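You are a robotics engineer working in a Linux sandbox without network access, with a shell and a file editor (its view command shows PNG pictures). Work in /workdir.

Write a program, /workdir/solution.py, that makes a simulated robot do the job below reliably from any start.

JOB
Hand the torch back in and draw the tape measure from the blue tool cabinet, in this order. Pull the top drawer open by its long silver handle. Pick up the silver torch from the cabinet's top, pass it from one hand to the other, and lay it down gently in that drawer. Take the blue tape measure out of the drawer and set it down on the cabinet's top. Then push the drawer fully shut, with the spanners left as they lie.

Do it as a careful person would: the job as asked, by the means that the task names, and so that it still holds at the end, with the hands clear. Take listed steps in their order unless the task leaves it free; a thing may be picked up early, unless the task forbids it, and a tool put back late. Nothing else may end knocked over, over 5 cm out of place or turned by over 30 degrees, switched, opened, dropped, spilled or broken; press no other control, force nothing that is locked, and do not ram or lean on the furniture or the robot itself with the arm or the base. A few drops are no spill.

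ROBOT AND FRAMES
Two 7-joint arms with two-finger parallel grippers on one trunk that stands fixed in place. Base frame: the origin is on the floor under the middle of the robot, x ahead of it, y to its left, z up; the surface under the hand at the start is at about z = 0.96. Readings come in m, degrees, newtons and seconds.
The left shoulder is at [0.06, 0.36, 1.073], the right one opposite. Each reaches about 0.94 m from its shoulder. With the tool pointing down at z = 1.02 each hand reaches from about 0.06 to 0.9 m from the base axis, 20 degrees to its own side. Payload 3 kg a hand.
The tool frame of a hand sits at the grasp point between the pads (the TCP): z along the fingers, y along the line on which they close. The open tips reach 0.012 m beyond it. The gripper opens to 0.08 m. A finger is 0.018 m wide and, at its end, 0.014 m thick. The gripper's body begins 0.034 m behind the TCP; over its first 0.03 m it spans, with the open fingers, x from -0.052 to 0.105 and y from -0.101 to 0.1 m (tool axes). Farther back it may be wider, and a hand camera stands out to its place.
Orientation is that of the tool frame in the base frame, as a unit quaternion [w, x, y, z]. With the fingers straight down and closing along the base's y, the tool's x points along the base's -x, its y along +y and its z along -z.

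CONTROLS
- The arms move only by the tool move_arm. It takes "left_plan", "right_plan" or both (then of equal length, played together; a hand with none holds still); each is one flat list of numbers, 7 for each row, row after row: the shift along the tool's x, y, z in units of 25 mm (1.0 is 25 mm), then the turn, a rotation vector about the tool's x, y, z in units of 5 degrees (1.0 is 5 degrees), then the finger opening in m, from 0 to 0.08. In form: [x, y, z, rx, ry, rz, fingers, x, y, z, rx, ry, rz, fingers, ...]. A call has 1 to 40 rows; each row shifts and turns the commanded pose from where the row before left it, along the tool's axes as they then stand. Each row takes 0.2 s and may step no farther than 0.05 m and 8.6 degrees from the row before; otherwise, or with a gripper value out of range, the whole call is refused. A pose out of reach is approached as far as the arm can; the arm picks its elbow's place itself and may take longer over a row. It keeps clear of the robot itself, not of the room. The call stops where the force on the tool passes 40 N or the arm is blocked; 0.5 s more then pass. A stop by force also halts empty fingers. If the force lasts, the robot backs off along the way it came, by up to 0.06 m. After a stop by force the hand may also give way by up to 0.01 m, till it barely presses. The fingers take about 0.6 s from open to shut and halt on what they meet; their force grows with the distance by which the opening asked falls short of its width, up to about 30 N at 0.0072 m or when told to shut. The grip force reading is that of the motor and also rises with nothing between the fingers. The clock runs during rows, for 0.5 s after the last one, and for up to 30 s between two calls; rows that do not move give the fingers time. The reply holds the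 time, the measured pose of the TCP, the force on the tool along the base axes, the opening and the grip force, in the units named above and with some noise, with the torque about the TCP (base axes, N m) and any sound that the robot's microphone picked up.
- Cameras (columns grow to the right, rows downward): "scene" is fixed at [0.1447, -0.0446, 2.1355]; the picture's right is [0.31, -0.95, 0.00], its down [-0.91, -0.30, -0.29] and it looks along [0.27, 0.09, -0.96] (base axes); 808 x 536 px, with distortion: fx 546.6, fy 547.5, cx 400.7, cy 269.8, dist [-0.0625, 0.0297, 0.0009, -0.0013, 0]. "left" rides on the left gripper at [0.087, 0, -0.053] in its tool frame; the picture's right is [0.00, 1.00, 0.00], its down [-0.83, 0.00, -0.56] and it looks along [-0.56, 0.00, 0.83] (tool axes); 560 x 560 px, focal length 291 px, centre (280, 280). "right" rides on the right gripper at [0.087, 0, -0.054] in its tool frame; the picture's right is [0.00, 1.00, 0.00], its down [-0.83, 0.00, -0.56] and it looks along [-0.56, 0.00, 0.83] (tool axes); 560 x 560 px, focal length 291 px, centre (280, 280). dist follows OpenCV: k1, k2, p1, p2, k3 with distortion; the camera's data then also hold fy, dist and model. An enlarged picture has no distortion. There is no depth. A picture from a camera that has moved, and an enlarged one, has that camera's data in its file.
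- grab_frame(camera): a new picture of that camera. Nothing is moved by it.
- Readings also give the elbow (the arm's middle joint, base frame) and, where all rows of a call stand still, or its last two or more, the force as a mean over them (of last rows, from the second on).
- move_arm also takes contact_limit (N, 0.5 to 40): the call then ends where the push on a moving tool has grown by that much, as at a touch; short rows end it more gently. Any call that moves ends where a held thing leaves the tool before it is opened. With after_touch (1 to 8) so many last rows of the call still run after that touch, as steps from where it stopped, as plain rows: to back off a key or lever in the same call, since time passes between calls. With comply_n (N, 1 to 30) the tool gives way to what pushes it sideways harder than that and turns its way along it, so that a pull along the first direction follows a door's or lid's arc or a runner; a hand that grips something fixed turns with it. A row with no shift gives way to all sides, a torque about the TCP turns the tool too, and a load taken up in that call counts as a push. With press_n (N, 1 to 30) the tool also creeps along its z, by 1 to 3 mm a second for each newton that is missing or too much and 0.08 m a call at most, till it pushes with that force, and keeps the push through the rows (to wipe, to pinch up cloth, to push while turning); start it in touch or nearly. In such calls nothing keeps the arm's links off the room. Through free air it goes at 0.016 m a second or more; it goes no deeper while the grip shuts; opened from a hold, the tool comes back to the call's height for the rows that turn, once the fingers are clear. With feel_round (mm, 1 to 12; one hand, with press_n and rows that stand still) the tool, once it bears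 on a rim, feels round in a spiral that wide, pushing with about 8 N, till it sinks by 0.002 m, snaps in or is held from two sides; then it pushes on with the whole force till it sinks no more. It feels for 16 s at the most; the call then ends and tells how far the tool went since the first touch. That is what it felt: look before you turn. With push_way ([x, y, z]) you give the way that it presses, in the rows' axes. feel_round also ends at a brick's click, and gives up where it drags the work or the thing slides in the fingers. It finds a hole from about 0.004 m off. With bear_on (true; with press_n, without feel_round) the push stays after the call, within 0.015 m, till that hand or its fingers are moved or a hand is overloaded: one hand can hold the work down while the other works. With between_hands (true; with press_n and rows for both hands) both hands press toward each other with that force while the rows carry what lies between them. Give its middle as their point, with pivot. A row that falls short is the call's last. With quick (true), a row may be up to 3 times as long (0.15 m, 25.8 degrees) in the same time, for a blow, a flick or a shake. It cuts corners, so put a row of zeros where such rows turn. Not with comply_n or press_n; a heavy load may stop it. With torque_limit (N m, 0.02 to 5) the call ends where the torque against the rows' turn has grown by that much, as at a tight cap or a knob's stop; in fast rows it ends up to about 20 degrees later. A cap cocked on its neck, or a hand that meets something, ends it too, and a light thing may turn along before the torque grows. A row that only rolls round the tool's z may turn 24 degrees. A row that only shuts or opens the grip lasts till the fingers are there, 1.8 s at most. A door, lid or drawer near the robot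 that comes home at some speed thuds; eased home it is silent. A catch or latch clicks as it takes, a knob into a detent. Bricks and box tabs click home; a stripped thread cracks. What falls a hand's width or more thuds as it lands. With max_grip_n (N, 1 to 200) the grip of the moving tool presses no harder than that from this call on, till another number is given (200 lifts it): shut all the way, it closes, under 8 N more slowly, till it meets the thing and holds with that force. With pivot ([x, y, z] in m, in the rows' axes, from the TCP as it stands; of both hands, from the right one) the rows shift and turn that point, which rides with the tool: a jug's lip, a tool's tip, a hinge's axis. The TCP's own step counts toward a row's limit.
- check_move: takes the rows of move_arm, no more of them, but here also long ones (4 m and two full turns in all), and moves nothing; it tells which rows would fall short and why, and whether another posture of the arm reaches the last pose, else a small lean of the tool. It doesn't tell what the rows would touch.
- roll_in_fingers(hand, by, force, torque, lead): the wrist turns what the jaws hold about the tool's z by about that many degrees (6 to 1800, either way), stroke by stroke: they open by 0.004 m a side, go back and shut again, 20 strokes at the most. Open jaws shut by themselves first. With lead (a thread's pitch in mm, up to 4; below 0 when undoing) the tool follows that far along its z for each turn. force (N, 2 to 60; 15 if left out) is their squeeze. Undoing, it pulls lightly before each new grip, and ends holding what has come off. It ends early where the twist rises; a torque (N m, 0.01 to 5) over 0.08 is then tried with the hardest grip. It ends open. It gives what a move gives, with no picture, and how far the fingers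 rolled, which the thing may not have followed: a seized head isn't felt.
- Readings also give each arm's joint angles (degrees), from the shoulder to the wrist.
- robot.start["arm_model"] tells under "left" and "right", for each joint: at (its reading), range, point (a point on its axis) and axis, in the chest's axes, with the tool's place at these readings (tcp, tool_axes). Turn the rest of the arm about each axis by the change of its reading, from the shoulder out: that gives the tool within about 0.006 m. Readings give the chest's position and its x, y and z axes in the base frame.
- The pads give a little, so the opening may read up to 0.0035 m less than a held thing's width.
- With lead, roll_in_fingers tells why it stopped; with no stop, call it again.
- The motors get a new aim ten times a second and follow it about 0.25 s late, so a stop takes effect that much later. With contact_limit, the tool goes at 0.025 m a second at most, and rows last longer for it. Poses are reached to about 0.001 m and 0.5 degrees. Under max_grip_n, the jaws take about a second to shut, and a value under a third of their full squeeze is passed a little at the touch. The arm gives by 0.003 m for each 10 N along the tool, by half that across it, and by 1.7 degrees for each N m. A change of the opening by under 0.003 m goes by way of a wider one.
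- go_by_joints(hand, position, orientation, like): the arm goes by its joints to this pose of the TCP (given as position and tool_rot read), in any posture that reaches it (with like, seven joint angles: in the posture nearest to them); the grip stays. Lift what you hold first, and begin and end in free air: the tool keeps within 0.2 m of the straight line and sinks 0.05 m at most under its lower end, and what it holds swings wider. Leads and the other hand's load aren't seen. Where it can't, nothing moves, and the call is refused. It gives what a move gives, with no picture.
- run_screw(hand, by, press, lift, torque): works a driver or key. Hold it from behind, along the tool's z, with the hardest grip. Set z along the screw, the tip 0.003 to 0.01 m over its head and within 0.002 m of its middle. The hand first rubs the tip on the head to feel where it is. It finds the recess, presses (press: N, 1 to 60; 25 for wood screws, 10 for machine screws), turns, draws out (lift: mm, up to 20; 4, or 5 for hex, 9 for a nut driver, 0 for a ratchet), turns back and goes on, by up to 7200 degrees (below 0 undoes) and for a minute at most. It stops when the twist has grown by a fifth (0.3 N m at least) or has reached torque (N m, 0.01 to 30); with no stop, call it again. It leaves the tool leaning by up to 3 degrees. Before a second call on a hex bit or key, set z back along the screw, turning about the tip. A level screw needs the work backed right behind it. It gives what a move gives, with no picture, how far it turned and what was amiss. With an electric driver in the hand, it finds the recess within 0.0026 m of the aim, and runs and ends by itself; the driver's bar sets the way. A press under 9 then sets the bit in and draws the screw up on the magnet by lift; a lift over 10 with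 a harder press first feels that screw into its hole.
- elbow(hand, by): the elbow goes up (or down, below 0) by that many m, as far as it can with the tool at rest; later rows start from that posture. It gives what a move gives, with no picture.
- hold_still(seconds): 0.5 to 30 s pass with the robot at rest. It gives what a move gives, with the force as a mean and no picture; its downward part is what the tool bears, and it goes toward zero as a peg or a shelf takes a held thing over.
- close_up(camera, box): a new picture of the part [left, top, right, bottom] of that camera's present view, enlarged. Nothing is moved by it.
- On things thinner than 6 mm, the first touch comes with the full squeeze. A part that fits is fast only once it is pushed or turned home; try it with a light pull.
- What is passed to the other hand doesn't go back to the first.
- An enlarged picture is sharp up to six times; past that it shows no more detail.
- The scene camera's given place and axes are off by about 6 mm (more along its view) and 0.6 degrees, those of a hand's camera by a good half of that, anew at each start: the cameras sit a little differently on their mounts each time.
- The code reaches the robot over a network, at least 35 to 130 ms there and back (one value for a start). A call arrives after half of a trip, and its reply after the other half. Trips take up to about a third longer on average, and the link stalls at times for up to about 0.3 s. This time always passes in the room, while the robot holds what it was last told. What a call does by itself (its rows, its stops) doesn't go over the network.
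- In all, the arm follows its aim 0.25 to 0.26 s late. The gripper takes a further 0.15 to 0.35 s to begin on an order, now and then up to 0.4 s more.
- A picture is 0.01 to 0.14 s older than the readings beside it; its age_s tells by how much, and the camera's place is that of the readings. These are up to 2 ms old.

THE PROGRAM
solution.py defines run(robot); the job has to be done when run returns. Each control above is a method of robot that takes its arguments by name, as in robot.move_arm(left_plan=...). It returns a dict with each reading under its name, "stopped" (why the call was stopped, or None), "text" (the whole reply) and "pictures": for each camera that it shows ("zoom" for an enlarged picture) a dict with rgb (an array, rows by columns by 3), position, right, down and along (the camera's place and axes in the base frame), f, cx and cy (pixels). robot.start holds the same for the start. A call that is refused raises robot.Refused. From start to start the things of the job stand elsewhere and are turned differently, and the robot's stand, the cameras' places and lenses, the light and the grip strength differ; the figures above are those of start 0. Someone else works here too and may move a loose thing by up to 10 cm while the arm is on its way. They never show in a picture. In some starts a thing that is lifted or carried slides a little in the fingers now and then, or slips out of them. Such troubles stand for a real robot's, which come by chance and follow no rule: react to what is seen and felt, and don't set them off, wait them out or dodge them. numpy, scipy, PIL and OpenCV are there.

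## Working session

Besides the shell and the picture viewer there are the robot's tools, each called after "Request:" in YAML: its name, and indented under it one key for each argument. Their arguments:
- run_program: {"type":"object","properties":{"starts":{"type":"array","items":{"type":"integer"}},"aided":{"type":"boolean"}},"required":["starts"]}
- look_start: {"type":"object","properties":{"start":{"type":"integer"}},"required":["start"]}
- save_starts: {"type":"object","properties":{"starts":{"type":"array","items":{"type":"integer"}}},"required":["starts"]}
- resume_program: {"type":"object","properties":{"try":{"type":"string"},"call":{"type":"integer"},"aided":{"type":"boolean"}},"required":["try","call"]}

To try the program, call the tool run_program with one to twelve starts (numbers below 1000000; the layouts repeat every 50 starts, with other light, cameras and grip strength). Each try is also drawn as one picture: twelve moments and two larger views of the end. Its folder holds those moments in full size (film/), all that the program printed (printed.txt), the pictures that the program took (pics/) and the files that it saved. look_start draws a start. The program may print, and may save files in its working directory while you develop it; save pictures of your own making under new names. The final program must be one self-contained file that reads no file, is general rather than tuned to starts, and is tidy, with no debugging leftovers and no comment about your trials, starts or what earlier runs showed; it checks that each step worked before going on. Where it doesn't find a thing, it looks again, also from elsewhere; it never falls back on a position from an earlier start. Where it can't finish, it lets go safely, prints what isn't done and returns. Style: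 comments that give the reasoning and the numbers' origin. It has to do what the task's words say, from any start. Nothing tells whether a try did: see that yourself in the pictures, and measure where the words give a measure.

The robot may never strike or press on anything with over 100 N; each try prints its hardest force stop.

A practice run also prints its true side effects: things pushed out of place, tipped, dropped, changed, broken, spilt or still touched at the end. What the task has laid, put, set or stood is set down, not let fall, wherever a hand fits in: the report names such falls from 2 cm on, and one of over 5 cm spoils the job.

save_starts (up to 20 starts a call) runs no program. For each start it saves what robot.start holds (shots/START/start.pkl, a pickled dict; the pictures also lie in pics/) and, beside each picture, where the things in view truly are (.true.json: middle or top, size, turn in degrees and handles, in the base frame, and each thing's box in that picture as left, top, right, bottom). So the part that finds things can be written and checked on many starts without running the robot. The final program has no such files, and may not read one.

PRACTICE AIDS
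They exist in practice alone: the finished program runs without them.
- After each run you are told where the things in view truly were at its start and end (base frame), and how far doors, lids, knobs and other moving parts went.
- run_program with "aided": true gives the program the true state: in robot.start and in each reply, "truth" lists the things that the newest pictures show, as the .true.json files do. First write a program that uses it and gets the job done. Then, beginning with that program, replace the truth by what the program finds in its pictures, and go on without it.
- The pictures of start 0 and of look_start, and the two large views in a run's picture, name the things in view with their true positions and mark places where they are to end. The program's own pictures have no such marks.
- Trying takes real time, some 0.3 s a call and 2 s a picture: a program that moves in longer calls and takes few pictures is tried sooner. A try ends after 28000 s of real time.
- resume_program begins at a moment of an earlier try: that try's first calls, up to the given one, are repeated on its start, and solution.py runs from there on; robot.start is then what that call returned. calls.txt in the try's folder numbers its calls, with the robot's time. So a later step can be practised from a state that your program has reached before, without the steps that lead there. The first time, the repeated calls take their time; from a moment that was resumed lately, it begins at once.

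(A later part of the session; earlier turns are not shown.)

```bash
cd /workdir; cat dev/src/p1_geometry.py dev/src/p2_vision.py
```

```text
"""Put the torch into the tool cabinet's top drawer and take the tape measure out.

The cabinet and the things on and in it are found by fitting their known shapes to
the pictures.  Grasps and paths are then searched against a model of the hands and
of all that was found, checked for reach, and carried out with the last stretch
under a force limit.

All places are in the cabinet's frame: the origin lies on the floor under the middle
of its front face, u runs into it, v to the left and z up.  Lengths are in metres and
angles in degrees.  A pose is a 4 x 4 matrix; most functions also take a stack of them.
"""
import copy
from collections import namedtuple
from itertools import islice

import cv2
import numpy as np
from scipy.spatial.transform import Rotation

HANDS = ("left", "right")
OTHER = {"left": "right", "right": "left"}
RANDOM = np.random.default_rng(0)

# The cabinet's make, as measured on it by triangulation and touch.
DEPTH, HALF_WIDTH = 0.46, 0.34      # the top, over its rim
MAT_Z, RIM_Z, RIM_WIDTH = 0.96, 0.968, 0.01
RAIL_Z = 0.93                       # underside of the rail above the top drawer
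FLOOR_Z, WALL_Z, PANEL_Z = 0.852, 0.912, 0.928      # drawer: floor, walls, front panel
DRAWER_FRONT, DRAWER_BACK, DRAWER_HALF = 0.02, 0.422, 0.30      # its inside when shut
HANDLE_U, HANDLE_Z, HANDLE_HALF, HANDLE_THICK = -0.032, 0.916, 0.288, 0.024
TOP_AREA = (0.02, DEPTH - 0.02, 0.02 - HALF_WIDTH, HALF_WIDTH - 0.02)      # where a thing's middle can lie
TRAVEL = 0.375                      # of the drawer's runners

# The torch: x runs along it from its middle to its head.  Radii at these stations.
TORCH_STATIONS = (-0.0835, 0.023, 0.042, 0.0835)
TORCH_RADII = (0.015, 0.015, 0.022, 0.022)
# The tape measure: x points to its hook, y along the reel's axis and z up when it stands
# on its foot.  Half of its length, thickness and height, and its outline in x and z.
TAPE_HALF = np.array([0.036, 0.018, 0.033])
TAPE_OUTLINE = [(-0.032, -0.033), (0.032, -0.033), (0.035, -0.03), (0.035, -0.005), (0.029, 0.016), (0.022, 0.026),
                (0.012, 0.031), (0.002, 0.032), (-0.01, 0.03), (-0.022, 0.023), (-0.031, 0.011), (-0.035, -0.005),
                (-0.035, -0.03)]
SPANNER_HALF = np.array([0.087, 0.015, 0.0045])


# ---------------------------------------------------------------- geometry

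def unit(v):
    return v / (np.linalg.norm(v, axis=-1, keepdims=True) + 1e-12)


def triples(x, y, z):
    return np.stack(np.broadcast_arrays(x, y, z), -1).astype(float)


def shift(x=0.0, y=0.0, z=0.0):
    step = triples(x, y, z)
    pose = np.tile(np.eye(4), step.shape[:-1] + (1, 1))
    pose[..., :3, 3] = step
    return pose


def turn(x=0.0, y=0.0, z=0.0):
    """The turn by the rotation vector (x, y, z)."""
    vector = triples(x, y, z)
    pose = np.tile(np.eye(4), vector.shape[:-1] + (1, 1))
    matrix = Rotation.from_rotvec(vector.reshape(-1, 3), degrees=True).as_matrix()
    pose[..., :3, :3] = matrix.reshape(vector.shape[:-1] + (3, 3))
    return pose


def turn_of(pose):
    return Rotation.from_matrix(pose[..., :3, :3]).as_rotvec(degrees=True)


def placed(pose, points):
    """Points given in a frame of this pose, in the frame round it."""
    return np.asarray(points) @ np.swapaxes(pose[..., :3, :3], -1, -2) + pose[..., None, :3, 3]


def flat_pose(spot, z):
    """The pose at height z for spot = (u, v, heading)."""
    spot = np.asarray(spot, float)
    return shift(spot[..., 0], spot[..., 1], z) @ turn(z=spot[..., 2])


def heading(vector):
    return np.degrees(np.arctan2(vector[..., 1], vector[..., 0]))


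def wrapped(angle):
    return (angle + 180) % 360 - 180


def lattice(*axes):
    return np.stack(np.meshgrid(*axes, indexing="ij"), -1).reshape(-1, len(axes))


def search(cost, centre, spread, rounds=12, count=80):
    """Minimise cost (rows of parameters -> numbers) by the cross-entropy method.

    It needs no gradients, and neither picture scores nor clearances have useful ones.
    """
    best = centre = np.array(centre, float)
    spread = np.array(spread, float)
    for _ in range(rounds):
        rows = centre + spread * RANDOM.standard_normal((count, len(centre)))
        rows[0], rows[1] = best, centre
        costs = cost(rows)
        elite = rows[np.argsort(costs)[:count // 8]]
        best, centre = elite[0], elite.mean(0)
        spread = 0.3 * spread + 0.7 * elite.std(0)
    return best, costs.min()


def best_fits(score, grid, spread, tries=6):
    """(parameters, score) of the best places of a grid, each polished; the best first.

    spread is about the grid's step.  Neighbours of a place already taken are passed
    over, so that the tries go to different peaks.
    """
    scores = np.concatenate([score(grid[i:i + 4000]) for i in range(0, len(grid), 4000)])
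    fits = []
    for _ in range(tries):
        seed = grid[np.argmax(scores)]
        scores[np.all(np.abs(grid - seed) <= 2.5 * np.array(spread), axis=1)] = -np.inf
        row, cost = search(lambda rows: -score(rows), seed, spread)
        fits.append((row, -cost))
    return sorted(fits, key=lambda fit: -fit[1])


# ---------------------------------------------------------------- pictures

class View:
    """One picture with its camera.  Readings are NaN where it shows nothing of a point."""

    def __init__(self, picture, frame, mount=(0, 0, 0)):
        """frame takes base axes to the working ones; mount corrects the camera's place."""
        self.lens = picture
        axes = np.column_stack([picture["right"], picture["down"], picture["along"]])
        self.axes = frame[:3, :3] @ axes
        self.eye = placed(frame, [picture["position"]])[0] + self.axes @ mount
        self.screens = []
        red, green, blue = cv2.split(cv2.GaussianBlur(picture["rgb"].astype(np.float32), (0, 0), 0.8))
        # Logarithms and ratios do not change with the lighting; the added constants
        # keep the grain of dark pixels from counting as contrast or colour.
        warm = np.maximum(red, green)
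        self.layers = {"light": np.log((red + green + blue) / 3 + 10),
                       "blue": (blue - warm) / (blue + warm + 20),
                       "brass": (np.minimum(red, green) - blue) / (blue + warm + 20)}

    def reframe(self, spot):
        step = np.linalg.inv(flat_pose(spot, 0))
        self.axes, self.eye = step[:3, :3] @ self.axes, placed(step, [self.eye])[0]

    def project(self, points):
        """Pixel columns and rows, counted from the picture's corner, and depths."""
        x, y, depth = np.moveaxis((points - self.eye) @ self.axes, -1, 0)
        depth = np.maximum(depth, 1e-3)
        x, y = np.clip(x / depth, -2, 2), np.clip(y / depth, -2, 2)
        if "dist" in self.lens:
            k1, k2, p1, p2, k3 = self.lens["dist"]
            r2 = x * x + y * y
            gain = 1 + r2 * (k1 + r2 * (k2 + r2 * k3))
            x, y = (x * gain + 2 * p1 * x * y + p2 * (r2 + 2 * x * x),
                    y * gain + 2 * p2 * x * y + p1 * (r2 + 2 * y * y))
        return (self.lens["cx"] + self.lens["f"] * x,
                self.lens["cy"] + self.lens.get("fy", self.lens["f"]) * y, depth)

    def blank(self, balls):
        """Take what these balls (x, y, z, radius) cover out of the picture."""
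        covered = np.zeros(self.layers["light"].shape, np.uint8)
        for column, row, depth, radius in zip(*self.project(balls[:, :3]), balls[:, 3]):
            if depth > 2 * radius:
                size = 1.2 * (radius + 0.002) * self.lens["f"] / depth
                cv2.circle(covered, (int(column), int(row)), int(size), 1, -1)
        for layer in self.layers.values():
            layer[covered > 0] = np.nan

    def read(self, layer, points):
        column, row, _ = self.project(points)
        column = np.where(self.screened(points), -9, column)
        maps = [(m - 0.5).astype(np.float32).reshape(-1, m.shape[-1]) for m in (column, row)]
        values = cv2.remap(self.layers[layer], *maps, cv2.INTER_LINEAR, borderValue=np.nan)
        return values.reshape(column.shape)

    def screened(self, points):
        """Which points in the drawer lie behind a screen: a level sheet (u from, u to, z)."""
        hidden = np.zeros(points.shape[:-1], bool)
        for near, far, z in self.screens:
            share = (z - points[..., 2]) / (self.eye[2] - points[..., 2] + 1e-9)
            u = points[..., 0] + share * (self.eye[0] - points[..., 0])
            hidden |= (share > 0) & (share < 1) & (u > near) & (u < far)
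        return hidden & (points[..., 2] < RAIL_Z)

    def step(self, layer, inside, outside, scale):
        """How much higher the layer is inside than outside, from -1 to 1.

        Saturating at scale makes a long faint edge count for more than one glint.
        """
        return np.tanh((self.read(layer, inside) - self.read(layer, outside)) / scale)


def agreement(votes):
    """The mean of the votes (places x points, one array a view) that could be read.

    Half of one view's points are added as abstentions where fewer than all of them
    were seen, so that a glimpse of a thing never scores as high as the whole of it.
    """
    full = votes[0].shape[-1]
    votes = np.concatenate(votes, -1)
    seen = np.isfinite(votes).sum(-1)
    return np.nansum(votes, -1) / np.maximum(seen, (seen + full) / 2)


def camera_mount(picture, tool, opening):
    """How far a hand's camera sits off its given place, along the camera's axes.

    The border between each dark pad and its white finger is always in view at a
    known place.  Its three corners in the tool's frame are from the gripper's shape.
    """
    view = View(picture, np.linalg.inv(tool))
    corners = np.array([[0.009, 0.0095, 0.0085], [0.009, 0.0095, -0.0046], [-0.009, 0.0083, -0.0054]])
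    share = np.linspace(0.1, 0.9, 8)[:, None]
    border = np.vstack([a + share * (b - a) for a, b in zip(corners, corners[1:])]) + [0, opening / 2, 0]
    to_white = np.repeat([[0, 1, 0], [0, 0.5, -0.87]], len(share), axis=0)

    def finger_score(mounts, side):
        points, across = border * [1, side, 1] - (mounts @ view.axes.T)[:, None], to_white * [1, side, 1]
        return agreement([view.step("light", points + gap * across, points - gap * across, 1.0)
                          for gap in (0.0005, 0.0015)])

    def score(mounts):
        # One finger alone fits all along its line of sight, so the worse of the two counts.
        return np.minimum(finger_score(mounts, 1), finger_score(mounts, -1))

    # The mounts are off by some 2 mm across the view and 4 mm along it; the grid covers five times that.
    sideways, along = np.arange(-0.012, 0.0121, 0.001), np.arange(-0.02, 0.0201, 0.001)
    mount, quality = best_fits(score, lattice(sideways, sideways, along), [0.001] * 3, tries=3)[0]
    return mount if quality > 0.3 else np.zeros(3)


def rim_score(views, spots, gap):
    """How well a blue rim runs round a grey mat for cabinets at these spots (x, y, heading)."""
    share = np.linspace(-0.95, 0.95, 14)
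    edge = np.vstack([triples(side, share, 0) for side in (-1, 1)] + [triples(share, side, 0) for side in (-1, 1)])
    outward = np.trunc(edge)
    edge = edge * [DEPTH / 2 - RIM_WIDTH, HALF_WIDTH - RIM_WIDTH, 0] + [DEPTH / 2, 0, 0]
    poses = flat_pose(spots, 0)
    points, outward = placed(poses, edge), outward @ np.swapaxes(poses[:, :3, :3], 1, 2)
    votes = []
    for view in views:
        # Where the rim's inner wall faces the camera, the blue begins down at the mat.
        points[..., 2] = np.where(((view.eye - points) * outward).sum(-1) < 0, MAT_Z, RIM_Z)
        votes.append(view.step("blue", points + gap * outward, points - gap * outward, 0.1))
    return votes


def find_cabinet(views):
    """The cabinet's spot, to some 15 mm, from views in base axes; None if it isn't seen."""
    for view in views:
        # Thicken the rim to the grid's step, or the grid would miss it.
        size = int(0.012 * view.lens["f"] / (view.eye[2] - MAT_Z)) | 1
        view.layers["blue"] = cv2.dilate(view.layers["blue"], np.ones((size, size), np.uint8))

    def score(spots):
        return sum(np.nansum(votes, -1) for votes in rim_score(views, spots, 0.012))

    # Anywhere in reach, with its front turned more or less to the robot.
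    grid = lattice(np.arange(0.2, 0.9, 0.015), np.arange(-0.7, 0.7, 0.015), np.arange(-60, 61, 3))
    grid = grid[np.abs(grid[:, 2] - heading(grid)) < 40]
    spot, votes = best_fits(score, grid, [0.012, 0.012, 2.5], tries=8)[0]
    return spot if votes > 20 else None


def refine_cabinet(views):
    """The spot of the cabinet near the views' origin, and the quality of the fit."""
    grid = lattice(np.arange(-0.04, 0.041, 0.005), np.arange(-0.04, 0.041, 0.005), np.arange(-4, 4.1, 1))
    spot, _ = best_fits(lambda s: agreement(rim_score(views, s, 0.005)), grid, [0.004, 0.004, 0.8], tries=3)[0]
    spot, cost = search(lambda s: -agreement(rim_score(views, s, 0.002)), spot, [0.002, 0.002, 0.4])
    return spot, -cost


def lying_torch(spots, level):
    """It rests on the rims of its head and its tail, which raises the head by 3 degrees."""
    return flat_pose(spots, level + 0.019) @ turn(y=-3)


def torch_score(views, poses, gap=0.003):
    """How well the outline of a torch at these poses has bright metal in it and less outside."""
    stations = np.linspace(-0.078, 0.078, 12)
    radius = np.interp(stations, TORCH_STATIONS, TORCH_RADII)[:, None]
    middle = placed(poses, triples(stations, 0, 0))
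    # Both ends are rounded, so the side stops a little short of the full length.
    ends = placed(poses, triples([-0.0805, 0.0815], 0, 0))
    end_radius = np.array([[TORCH_RADII[0]], [TORCH_RADII[-1]]])
    axis = poses[:, None, :3, 0]
    votes = []
    for view in views:
        side = unit(np.cross(axis, middle - view.eye))
        parts = []
        for across in (side, -side):
            outside = middle + (radius + gap) * across
            parts += [view.step("light", middle + (radius - gap) * across, outside, 0.4),
                      view.step("light", middle + 0.25 * radius * across, outside, 0.4)]
        # Each round end shows as an ellipse, whose outer half belongs to the outline.
        sight = unit(ends - view.eye)
        side = unit(np.cross(axis, sight))
        outward = unit(np.cross(sight, side)) * [[-1], [1]]
        bulge = np.cross(side, axis)
        bulge *= np.sign((bulge * outward).sum(-1, keepdims=True))
        # But the tail's face mirrors the dark ground, so there the brightness ends at the nearer half.
        bulge[:, 0] *= -np.sign((bulge[:, 0] * sight[:, 0]).sum(-1, keepdims=True))
        for sideways in (-0.6, -0.2, 0.2, 0.6):
            edge = ends + end_radius * (sideways * side + np.sqrt(1 - sideways ** 2) * bulge)
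            parts.append(view.step("light", edge - gap * outward, edge + gap * outward, 0.4))
        votes.append(np.concatenate(parts, -1))
    return agreement(votes)


def find_torch(views, area, level):
    """Pose and quality of the best torch lying at this level in area = (u from, u to, v from, v to)."""
    grid = lattice(np.arange(area[0], area[1], 0.012), np.arange(area[2], area[3], 0.012), np.arange(0, 360, 15))
    fits = best_fits(lambda s: torch_score(views, lying_torch(s, level), 0.007), grid, [0.008, 0.008, 8], tries=4)
    # Both ends look much alike at first, so each fit is also tried the other way round.
    seeds = [spot + [0, 0, flip] for spot, _ in fits for flip in (0, 180)]
    spot, cost = min((search(lambda s: -torch_score(views, lying_torch(s, level)), seed, [0.005, 0.005, 4])
                      for seed in seeds), key=lambda fit: fit[1])
    return lying_torch(spot, level), -cost


def find_oil_can(views):
    """Pose (x along the spout) and quality of the blue can with its brass spout."""
    def body_score(spots):
        axis = triples(spots[:, :1], spots[:, 1:2], MAT_Z + np.linspace(0.01, 0.065, 6))
        votes = []
        for view in views:
            side = unit(np.cross([0, 0, 1], axis - view.eye))
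            votes += [np.concatenate([view.step("blue", axis + r * side, axis + np.sign(r) * 0.047 * side, 0.15)
                                      for r in (-0.032, -0.01, 0.01, 0.032)], -1)]
        return agreement(votes)

    def spout_score(spots):
        spout = placed(flat_pose(spots, MAT_Z), triples(
            [0, 0, 0.01, 0.02, 0.03, 0.045, 0.06, 0.075, 0.09, 0.105], 0,
            [0.105, 0.12, 0.155, 0.165, 0.172, 0.178, 0.181, 0.183, 0.183, 0.183]))
        return agreement([np.tanh(view.read("brass", spout) / 0.15) for view in views])

    grid = lattice(np.arange(0.04, DEPTH - 0.04, 0.008), np.arange(0.04 - HALF_WIDTH, HALF_WIDTH - 0.04, 0.008))
    body, quality = best_fits(body_score, grid, [0.006, 0.006], tries=3)[0]
    near = np.arange(-0.008, 0.009, 0.004)
    spot, _ = best_fits(spout_score, lattice(body[0] + near, body[1] + near, np.arange(0, 360, 3)),
                        [0.003, 0.003, 3], tries=2)[0]
    return flat_pose(spot, MAT_Z), quality


def find_jug(views):
    """Pose and quality of the clear jug, which shows by the bright lines of its rim and foot."""
    angle = np.radians(np.arange(0, 360, 10))
    ring = triples(np.cos(angle), np.sin(angle), 0)

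    def score(spots):
        votes = []
        for view in views:
            parts = []
            for radius, height, points in ((0.0585, 0.145, ring), (0.042, 0.003, ring[::2])):
                centre = triples(spots[:, :1], spots[:, 1:], MAT_Z + height)
                parts.append(view.step("light", centre + radius * points, centre + (radius + 0.006) * points, 0.1))
            votes.append(np.concatenate(parts, -1))
        return agreement(votes)

    grid = lattice(np.arange(0.05, DEPTH - 0.05, 0.003), np.arange(0.05 - HALF_WIDTH, HALF_WIDTH - 0.05, 0.003))
    spot, quality = best_fits(score, grid, [0.003, 0.003], tries=3)[0]
    return shift(*spot, MAT_Z), quality


def find_spanners(views, area):
    """Poses of the spanners in the drawer: thin bright bars with dark floor round them."""
    # Pairs of points on and off it: to either side of the shank, and beyond the jaws at both ends.
    shank, jaws = lattice(np.linspace(-0.06, 0.06, 9), [-1, 1], [0]), lattice([-1, 1], [-1, 1], [0])
    inside = np.vstack([shank * [1, 0, 0], jaws * [0.072, 0.008, 0]])
    outside = np.vstack([shank * [1, 0.012, 0], jaws * [0.097, 0, 0]])

    def score(spots):
        poses = flat_pose(spots, FLOOR_Z + SPANNER_HALF[2])
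        return agreement([view.step("light", placed(poses, inside), placed(poses, outside), 0.4) for view in views])

    grid = lattice(np.arange(area[0], area[1], 0.02), np.arange(area[2], area[3], 0.007), np.arange(-90, 90, 6))
    across = grid[np.abs(grid[:, 2]) > 45]
    grid = np.vstack([grid, across + [0.007, 0, 0], across + [0.014, 0, 0]])
    spanners = []
    for spot, quality in best_fits(score, grid, [0.015, 0.006, 4], tries=10):
        pose = flat_pose(spot, FLOOR_Z + SPANNER_HALF[2])
        if quality > 0.55 and all(abs((np.linalg.inv(known) @ pose)[1, 3]) > 0.025 for known in spanners):
            spanners.append(pose)
    return spanners


def tape_surface():
    """The tape measure's skin in patches 0.004 square, and points on its edges.

    A patch is a point, a normal as long as its share of that square, and whether it is blue.
    """
    corners = np.array(TAPE_OUTLINE + TAPE_OUTLINE[:1])
    run = np.r_[0, np.cumsum(np.linalg.norm(np.diff(corners, axis=0), axis=1))]
    x, z = (np.interp(np.arange(0, run[-1], 0.004), run, each) for each in corners.T)
    outline = triples(x, 0, z)
    normals = unit(np.cross([0, -1, 0], np.roll(outline, 1, 0) - np.roll(outline, -1, 0)))
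    patches, edges = [], []
    for k, (point, normal) in enumerate(zip(outline, normals)):
        for y in np.arange(-0.014, 0.015, 0.004):
            lock = np.hypot(point[0] - 0.02, point[2] - 0.027) < 0.009 and abs(y) < 0.008
            patches.append([*(point + 0.003 * lock * normal + [0, y, 0]), *normal, lock])
        if k % 2:
            edges += [[*(point + [0, side * 0.0155, 0]), *(np.cos(a) * normal + [0, side * np.sin(a), 0])]
                      for side in (-1, 1) for a in (0.1, 0.55, 1.0, 1.45)]
    for side in (-1, 1):
        # Each face has a raised blue disc, with a steel clip on one and a black label on the other.
        half_x, half_z = (0.012, 0.024) if side > 0 else (0.02, 0.012)
        for x, z in lattice(*[np.arange(-0.030, 0.031, 0.004)] * 2):
            disc = np.hypot(x, z) < 0.027
            if z < 0 or np.hypot(x, z) < 0.032:
                patches.append([x - 0.002, side * (0.018 if disc else 0.016), z, 0, side, 0,
                                disc and (abs(x) > half_x or abs(z) > half_z)])
        # From the edge only the discs' rims show, and only till the case hides them.
        for angle in np.radians(np.arange(0, 360, 9)):
            x, z = np.cos(angle), np.sin(angle)
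            patches.append([0.026 * x - 0.002, side * 0.018, 0.026 * z, 0.6 * x, 0.8 * side, 0.6 * z, True])
    return np.array(patches), np.array(edges)


TAPE_PATCHES, TAPE_EDGES = tape_surface()
# The lock, and the foot of each disc.
TAPE_BLUE_PARTS = [(0.022, 0, 0.029), (-0.002, -0.018, -0.019), (-0.002, 0.018, -0.019)]
# How it comes to rest: on its foot, on either face, or on either end, tipped 10 degrees towards its round top.
TAPE_RESTS = [shift(z=TAPE_HALF[2])] + [shift(z=TAPE_HALF[1]) @ turn(x=roll) for roll in (90, -90)]
TAPE_RESTS += [shift(z=0.034) @ turn(y=pitch) for pitch in (100, -100)]


def tape_score(views, poses, every=1):
    """How well the blue and the dark outline of a tape measure at these poses fit, summed over the views."""
    patches, edges = TAPE_PATCHES[::every], TAPE_EDGES[::every]
    to_world = np.swapaxes(poses[:, :3, :3], 1, 2)
    points, normals = placed(poses, patches[:, :3]), patches[:, 3:6] @ to_world
    rims, outward = placed(poses, edges[:, :3]), edges[:, 3:] @ to_world
    total = 0
    for view in views:
        area = every * np.maximum(0, (normals * unit(view.eye - points)).sum(-1))
        blue = np.clip(view.read("blue", points) / 0.08 - 0.4, 0, 1)
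        match = np.nansum(area * np.where(patches[:, 6], 2 * blue - 1, -blue), -1)
        # A face seen square on has some 100 blue patches, the edge a third of that.  Dividing by
        # the root of the number, as in a correlation, keeps the two comparable.
        total += match / np.sqrt(100 * (area * patches[:, 6] * np.isfinite(blue)).sum(-1) + 500)
        grazing = np.exp(-((outward * unit(view.eye - rims)).sum(-1) / 0.2) ** 2)
        darker = view.step("light", rims + 0.002 * outward, rims - 0.002 * outward, 0.25)
        total += 0.5 * np.nansum(grazing * darker, -1) / grazing.sum(-1)
    return total


def find_tape(views, area, level):
    """Pose and quality of the best tape measure resting at this level in the area."""
    places = lattice(np.arange(area[0], area[1], 0.004), np.arange(area[2], area[3], 0.004))
    around = 0.035 * turn(z=np.arange(0, 360, 45))[:, :3, 0]
    fits = []
    # On an end it looks much as on its foot, but only a fall leaves it so; those fits count for less.
    for rest, tries, weight in zip(TAPE_RESTS, (5, 2, 2, 2, 2), (1, 1, 1, 0.75, 0.75)):
        def score(spots, every=1):
            return tape_score(views, flat_pose(spots, level) @ rest, every)

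        # Only those poses are tried that put a blue part of it on a small blue spot of a picture.
        grid = []
        for part in placed(shift(z=level) @ rest, TAPE_BLUE_PARTS):
            blue = [view.read("blue", triples(*places.T, part[2])[:, None] + np.vstack([0 * around[0], around])) > 0.08
                    for view in views]
            likely = sum(each[:, 0] * (8 - each[:, 1:].sum(1)) for each in blue) + RANDOM.random(len(places))
            for yaw in range(0, 360, 15):
                chosen = places[np.argsort(-likely)[:60]] - placed(turn(z=yaw), [part])[0, :2]
                grid.append(triples(*chosen.T, yaw))
        for spot, _ in best_fits(lambda spots: score(spots, 7), np.vstack(grid), [0.005, 0.005, 10], tries):
            spot, cost = search(lambda spots: -score(spots), spot, [0.003, 0.003, 6], rounds=8, count=40)
            fits.append((flat_pose(spot, level) @ rest, -cost * weight))
    return max(fits, key=lambda fit: fit[1])
```

```bash
cd /workdir; sed -n 1,330p dev/src/p3_model.py
```

```text
# ---------------------------------------------------------------- the model of hands and room

# A stance is a hand's pose as six numbers: u, v, z, the lean of the fingers from straight
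# down (a level rotation vector) and the yaw.  Paths are straight lines in these numbers,
# so that a yaw of over half a turn can be taken the way round that the wrist allows.
DOWN = turn(y=180)
INWARD, UP = np.eye(6)[[0, 2]]
WIDE = 0.08
# A hand camera's given place, and its right, down and along, in the tool's frame.
CAMERA_AT = np.array([0.087, 0, -0.053])
CAMERA_AXES = np.array([[0, 1, 0], [-0.828, 0, -0.561], [-0.561, 0, 0.828]]).T
# The arms are mirror images of each other.
MIRROR = {"left": 1, "right": -1}


def pose_of(stance):
    u, v, z, lean_u, lean_v, yaw = np.moveaxis(np.asarray(stance, float), -1, 0)
    return shift(u, v, z) @ turn(lean_u, lean_v) @ turn(z=yaw) @ DOWN


def stance_of(pose, near_yaw=0.0):
    fingers = pose[..., :3, 2]
    lean = unit(np.cross([0, 0, -1], fingers)) * np.degrees(np.arccos(np.clip(-fingers[..., 2:], -1, 1)))
    yaw = heading((turn(-lean[..., 0], -lean[..., 1]) @ pose @ DOWN)[..., :3, 0])
    return np.concatenate([pose[..., :3, 3], lean[..., :2], (near_yaw + wrapped(yaw - near_yaw))[..., None]], -1)


def dense(path, step, twist):
    """The path with stances put in, so that no two are more than step and twist apart."""
    stances = [np.asarray(path[0], float)]
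    for a, b in zip(path, path[1:]):
        change = np.asarray(b) - a
        turned = np.linalg.norm(change[3:5]) + abs(change[5])
        parts = int(np.ceil(max(np.linalg.norm(change[:3]) / step, turned / twist, 1e-3)))
        stances += [a + change * k / parts for k in range(1, parts + 1)]
    return np.array(stances)


def hand_balls(hand, opening):
    """Balls (x, y, z, radius) that fill the gripper and the last link, in the tool's frame.

    The sizes are the gripper's given ones, filled in from its outline in the cameras.
    """
    finger = [(x, y, 0.008, 0.004) for x in (-0.005, 0.005) for y in (0.004, 0.010)]
    finger += [(x, 0.0075, z, 0.0075) for x in (-0.002, 0.002) for z in (0.003, -0.005)]
    finger += [(0, 0.011, -0.015, 0.011), (0, 0.014, -0.027, 0.012)]
    balls = [(x, side * (opening / 2 + y), z, r) for x, y, z, r in finger for side in (-1, 1)]
    balls += [(x, y, -0.046, 0.012) for x in (-0.008, 0.008) for y in np.linspace(-0.09, 0.09, 11)]
    balls += [(0, y, z, 0.022) for y in np.linspace(-0.081, 0.081, 7) for z in (-0.066, -0.088)]
    # The box on one side of the body, and the camera with its stalk on the other.
    balls += [(-0.039, y, z, 0.014) for y in (-0.006, 0.006) for z in (-0.054, -0.073)]
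    balls += [(0.093, 0, -0.067, 0.021)] + [(x, 0, -0.108 + 0.436 * x, 0.007) for x in np.arange(0.025, 0.08, 0.009)]
    # The flange, the last link, and the knob on its side.
    balls += [(0, 0, -0.095, 0.033)] + [(0, 0, z, 0.047) for z in np.arange(-0.135, -0.26, -0.03)]
    balls += [(-r, MIRROR[hand] * r, -0.131, 0.025) for r in (0.028, 0.046)]
    return np.array(balls)


# An upright prism in its own frame, with the corners of its outline rounded by radius.
Prism = namedtuple("Prism", "pose half radius", defaults=[0.0])


def block(u, v, z):
    low, high = np.array([u, v, z]).T
    return Prism(shift(*(low + high) / 2), (high - low) / 2)


def post(radius, low, high):
    return Prism(shift(z=(low + high) / 2), np.array([radius, radius, (high - low) / 2]), radius)


def moved(pose, prisms):
    return [prism._replace(pose=pose @ prism.pose) for prism in prisms]


def gap_to(prism, centres, radii):
    """The least distance of each set of balls from the prism; below 0 where they overlap."""
    pose = prism.pose.astype(np.float32)
    x, y, z = np.abs(pose[:3, :3].T @ (centres.reshape(-1, 3) - pose[:3, 3]).T)
    half_x, half_y, half_z = map(float, prism.half)
    x, y, z = x - (half_x - prism.radius), y - (half_y - prism.radius), z - half_z

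    def corner(a, b):
        return np.sqrt(np.maximum(a, 0) ** 2 + np.maximum(b, 0) ** 2) + np.minimum(np.maximum(a, b), 0)

    return (corner(corner(x, y) - prism.radius, z).reshape(centres.shape[:-1]) - radii).min(-1)


# What stands in a hand's way, in each thing's own frame, rounded up from its measured size.
SOLIDS = {
    "torch": moved(turn(y=90), [post(0.015, -0.0835, 0.03), post(0.022, 0.03, 0.0835)]),
    "tape": [Prism(turn(x=90), TAPE_HALF[[0, 2, 1]], 0.012)],
    "spanner": [Prism(np.eye(4), SPANNER_HALF, 0.012)],
    # Its body, its handle and lever, and its spout.
    "oil can": [post(0.04, 0, 0.115), block((-0.068, 0), (-0.012, 0.012), (0, 0.14)),
                block((-0.005, 0.125), (-0.012, 0.012), (0.12, 0.19))],
    # Wide enough for the handle on any side.
    "jug": [post(0.09, 0, 0.148)],
    # Fingers, body, camera and wrist, in the tool's frame.
    "hand": [block((-0.012, 0.012), (-0.066, 0.066), (-0.034, 0.012)),
             block((-0.025, 0.025), (-0.103, 0.103), (-0.11, -0.034)),
             block((-0.053, 0.114), (-0.021, 0.021), (-0.11, -0.04)), post(0.075, -0.27, -0.11)],
}
# The same for what a hand carries, as balls.
CARRIED_BALLS = {
    "torch": np.array([(s, 0, 0, np.interp(s, TORCH_STATIONS, TORCH_RADII)) for s in np.linspace(-0.073, 0.07, 12)]),
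    "tape": lattice([-0.024, 0, 0.024], [-0.006, 0.006], [-0.0215, 0, 0.0215], [0.012]),
}

# A thing in a hand: its name, its pose in the tool's frame, the width it is held by, and
# its pose at rest on the origin, the way up that it was found.
Load = namedtuple("Load", "name grip width rest")


def level_of(pose):
    """What a thing at this pose lies on."""
    return MAT_Z if pose[2, 3] > RAIL_Z else FLOOR_Z


def spot_under(load, tool):
    """The spot (u, v, heading) for load.rest that lies under the load as a hand at this pose holds it."""
    held = tool @ load.grip
    return np.r_[held[:2, 3], heading((held @ np.linalg.inv(load.rest))[:3, 0])]


class World:
    """Where everything is, and how near a hand at some stance comes to it."""

    def __init__(self, shoulders):
        self.shoulders = shoulders
        self.opening = 0.0
        self.things = {}        # name -> pose, of those that lie somewhere
        self.spanners = []

    def with_hand(self, pose, load):
        """A copy in which a hand at this pose and its load are among the things."""
        world = copy.copy(self)
        world.things = {**self.things, "hand": pose, **({load.name: pose @ load.grip} if load else {})}
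        return world

    def slide_drawer(self, opening):
        step = shift(self.opening - opening)
        self.opening = opening
        self.spanners = [step @ pose for pose in self.spanners]
        self.things = {name: step @ pose if pose[2, 3] < RAIL_Z else pose for name, pose in self.things.items()}

    def drawer_area(self, margin):
        return (DRAWER_FRONT - self.opening + margin, DRAWER_BACK - self.opening - margin,
                margin - DRAWER_HALF, DRAWER_HALF - margin)

    def screens(self):
        """What hides things in the drawer: the top, and the front panel with the handle."""
        return [(-0.003, DEPTH, RAIL_Z), (-0.003, DEPTH, RIM_Z),
                (HANDLE_U - self.opening, DRAWER_FRONT + 0.003 - self.opening, PANEL_Z)]

    def solids(self):
        """All prisms; the first is the cabinet's top and the second the drawer's floor.

        Below 0.835 the lower drawers with their handles count as one block.
        """
        width, inside, panel = (-HALF_WIDTH, HALF_WIDTH), (-DRAWER_HALF, DRAWER_HALF), DRAWER_HALF + 0.012
        rim = (MAT_Z - 0.01, RIM_Z)
        solids = [block((0, DEPTH), width, (RAIL_Z, MAT_Z)),
                  block((-self.opening, DRAWER_BACK - self.opening), inside, (0.835, FLOOR_Z)),
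                  block((HANDLE_U, DEPTH), width, (0, 0.835)),
                  block((0, RIM_WIDTH), width, rim), block((DEPTH - RIM_WIDTH, DEPTH), width, rim)]
        drawer = [block((0, DRAWER_FRONT), (-panel, panel), (0.835, PANEL_Z)),
                  block((HANDLE_U, 0), (-HANDLE_HALF, HANDLE_HALF), (PANEL_Z - HANDLE_THICK, PANEL_Z)),
                  block((DRAWER_BACK, DRAWER_BACK + 0.02), inside, (0.835, WALL_Z))]
        for side in (-1, 1):
            solids += [block((0, DEPTH), sorted((side * (HALF_WIDTH - RIM_WIDTH), side * HALF_WIDTH)), (0, RIM_Z))]
            drawer += [block((0, DRAWER_BACK), sorted((side * DRAWER_HALF, side * panel)), (0.835, WALL_Z))]
        solids += moved(shift(-self.opening), drawer)
        for name, pose in [*self.things.items(), *(("spanner", pose) for pose in self.spanners)]:
            solids += moved(pose, SOLIDS[name])
        return solids

    def wrist(self, hand, poses):
        """The wrist's centre, its direction from the tool's axis, and the elbow.

        The elbow is kept above the line from the shoulder to the wrist.  The lengths are
        those between the points of the robot's arm_model.
        """
        shoulder, axis = self.shoulders[hand], poses[..., :3, 2]
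        centre = hub = poses[..., :3, 3] - 0.207 * axis
        for _ in range(3):
            span = np.linalg.norm(centre - shoulder, axis=-1, keepdims=True)
            line = (centre - shoulder) / span
            along = np.clip((span ** 2 + 0.327 ** 2 - 0.393 ** 2) / (2 * span), -0.327, 0.327)
            elbow = shoulder + along * line + np.sqrt(0.327 ** 2 - along ** 2) * unit([0, 0, 1] - line[..., 2:] * line)
            back = unit(elbow - centre)
            offset = unit(back - (back * axis).sum(-1, keepdims=True) * axis)
            centre = hub + 0.088 * offset
        return centre, offset, elbow

    def roll(self, hand, poses):
        """The last joint's angle from the middle of its range, which ends at 164 each way."""
        offset = self.wrist(hand, poses)[1]
        angle = np.degrees(np.arctan2((offset * poses[..., :3, 1]).sum(-1), (offset * poses[..., :3, 0]).sum(-1)))
        return wrapped(angle + 45 * MIRROR[hand])

    def strain(self, hand, poses):
        """A cost that grows from 0 to 1 and over as the arm nears the ends of its reach.

        It is 1 with the wrist 0.71 (stretched) or 0.22 (folded) from the shoulder, or at a roll of 160.
        """
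        span = np.linalg.norm(self.wrist(hand, poses)[0] - self.shoulders[hand], axis=-1)
        return (np.maximum(0, (span - 0.66) / 0.05) ** 4 + np.maximum(0, (0.3 - span) / 0.08) ** 2
                + np.maximum(0, (np.abs(self.roll(hand, poses)) - 125) / 35) ** 2)

    def arm_balls(self, hand, poses, opening):
        """Centres and radii of balls for the hand, the wrist and the end of the forearm."""
        balls = hand_balls(hand, opening)
        centre, offset, elbow = self.wrist(hand, poses)
        back = unit(elbow - centre)
        # The forearm joins the wrist from one side.
        side = -MIRROR[hand] * np.cross(poses[..., :3, 2], offset)
        links = [centre - 0.044 * offset, centre, centre + 0.075 * side, centre + 0.07 * side + 0.08 * back,
                 centre + 0.03 * side + 0.18 * back]
        return (np.concatenate([placed(poses, balls[:, :3]), np.stack(links, -2)], -2),
                np.r_[balls[:, 3], [0.06] * len(links)])

    def ball_gaps(self, centres, radii):
        """The gap to each solid, as the last axis.  Solids far from all the balls count as 0.05 away."""
        centres, radii = centres.astype(np.float32), radii.astype(np.float32)
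        flat = centres.reshape(-1, len(radii), 3)
        low, high = (flat.min(0) - radii[:, None]).min(0), (flat.max(0) + radii[:, None]).max(0)
        solids = self.solids()
        gaps = np.full(centres.shape[:-2] + (len(solids),), 0.05)
        for i, prism in enumerate(solids):
            extent = np.abs(prism.pose[:3, :3]) @ prism.half + 0.05
            if np.all(prism.pose[:3, 3] + extent > low) and np.all(prism.pose[:3, 3] - extent < high):
                gaps[..., i] = gap_to(prism, centres, radii)
        return gaps

    def load_gaps(self, name, poses):
        balls = CARRIED_BALLS[name]
        return self.ball_gaps(placed(poses, balls[:, :3]), balls[:, 3])

    def gaps(self, hand, poses, opening, load=None):
        """The arm's gap to each solid, and after these the load's."""
        gaps = self.ball_gaps(*self.arm_balls(hand, poses, opening))
        return np.concatenate([gaps, self.load_gaps(load.name, poses @ load.grip)], -1) if load else gaps


# The cameras place things to about 2 mm, and the arm gets to within 1 mm.
LEAST_GAP = 0.003


def crowding(gaps, margin=0.015):
    """A cost for being nearer than margin to solids; steep under LEAST_GAP."""
    return (np.maximum(0, 1 - gaps / margin) ** 2 + 3 * np.maximum(0, 1 - gaps / (LEAST_GAP + 0.001))).sum(-1)


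class Passage:
    """Judges paths of one hand, with its fingers this far apart and this load, from a stance on."""

    def __init__(self, world, hand, stance, opening, load):
        self.world, self.hand, self.outfit = world, hand, (opening, load)
        self.outset = world.gaps(hand, pose_of(stance), opening, load)
        # What is touched at the outset, as the ground under a load, only must not be come nearer to.
        self.leeway = np.maximum(0, LEAST_GAP + 0.001 - self.outset)

    def gaps(self, poses):
        return self.world.gaps(self.hand, poses, *self.outfit) + self.leeway

    def least_gap(self, path, step):
        return self.gaps(pose_of(dense(path, step, 450 * step))).min()

    def cost(self, paths, margin):
        """For a stack of paths: their crowding, the arm's strain and their length."""
        steps = np.diff(paths, axis=1)
        poses = pose_of(paths[:, :-1, None] + np.linspace(0.125, 1, 8)[:, None] * steps[:, :, None])
        trouble = crowding(self.gaps(poses), margin) + self.world.strain(self.hand, poses)
        return (trouble.max((1, 2)) + trouble.mean((1, 2)) + 1.5 * np.linalg.norm(steps[..., :3], axis=-1).sum(1)
                + np.linalg.norm(steps[..., 3:], axis=-1).sum(1) / 100)


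def way_out(world, hand, stance, opening, load=None):
    """A path from a stance among things up to free air, or None."""
    passage = Passage(world, hand, stance, opening, load)
    # High enough for a torch that has sagged by 25 degrees in the fingers to clear the rim.
    top = max(stance[2] + 0.07, RIM_Z + 0.09)

    def paths(rows):
        first = stance + rows[:, :6]
        second = first + rows[:, 6:]
        return np.stack([0 * first + stance, first, second, second + np.maximum(0, top - second[:, 2:3]) * UP], 1)

    def cost(rows):
        return passage.cost(paths(rows), 0.015)

    # Straight up, back along the fingers, and level towards the robot as from under the top.
    back = -pose_of(stance)[:3, 2]
    guesses = np.array([[*first, 0, 0, 0, *second, 0, 0, 0] for first, second in (
        ((0, 0, 0.02), (0, 0, 0.03)), (0.03 * back, 0.04 * back), ((-0.05, 0, 0.002), (-0.09, 0, 0.02)))])
    guesses = guesses[np.argsort(cost(guesses))]
    if passage.least_gap(paths(guesses)[0], 0.006) >= np.clip(passage.outset.min() - 0.0005, LEAST_GAP, 0.01):
        return paths(guesses)[0]
    for guess in guesses:
        row, _ = search(cost, guess, [0.015, 0.015, 0.008, 4, 4, 5, 0.025, 0.025, 0.015, 5, 5, 8], rounds=14, count=64)
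        if passage.least_gap(paths(row[None])[0], 0.006) >= LEAST_GAP:
            return paths(row[None])[0]
    return None


def free_routes(world, hand, start, goal, opening, load=None):
    """Clear paths through free air, the plainest and lowest first: what is carried low can't fall far."""
    passage = Passage(world, hand, start, opening, load)
    at_ends = passage.gaps(pose_of([start, goal])).min() - 0.001
    if at_ends < LEAST_GAP - 0.001:
        return

    def overhead(end, rise, corner):
        """Up, over and down; over means straight, or round either corner of the rectangle between the two."""
        level = 0 if rise is None else min(1.33, max(start[2], end[2]) + rise)
        a, b = (stance + max(0, level - stance[2]) * UP for stance in (start, end))
        return np.array([start, a, a + (b - a) * [*corner, 0.5, 0.5, 0.5, 0.5], b, end])

    def winding(end):
        roll = world.roll(hand, pose_of(dense([start, end], 0.05, 10)))
        # A jump in the roll means that the last joint would have to pass its stop.
        return np.abs(np.diff(roll)).max() > 90, abs(end[5] - start[5])

    def bent(end, rows):
        return overhead(end, 0.05, (0.5, 0.5)) + np.pad(rows.reshape(-1, 3, 6), ((0, 0), (1, 1), (0, 0)))

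    turned = wrapped(goal[5] - start[5])
    either_way = turned, turned - np.copysign(360, turned)
    ends = [np.r_[goal[:5], start[5] + angle] for angle in either_way if abs(angle) < 340]
```

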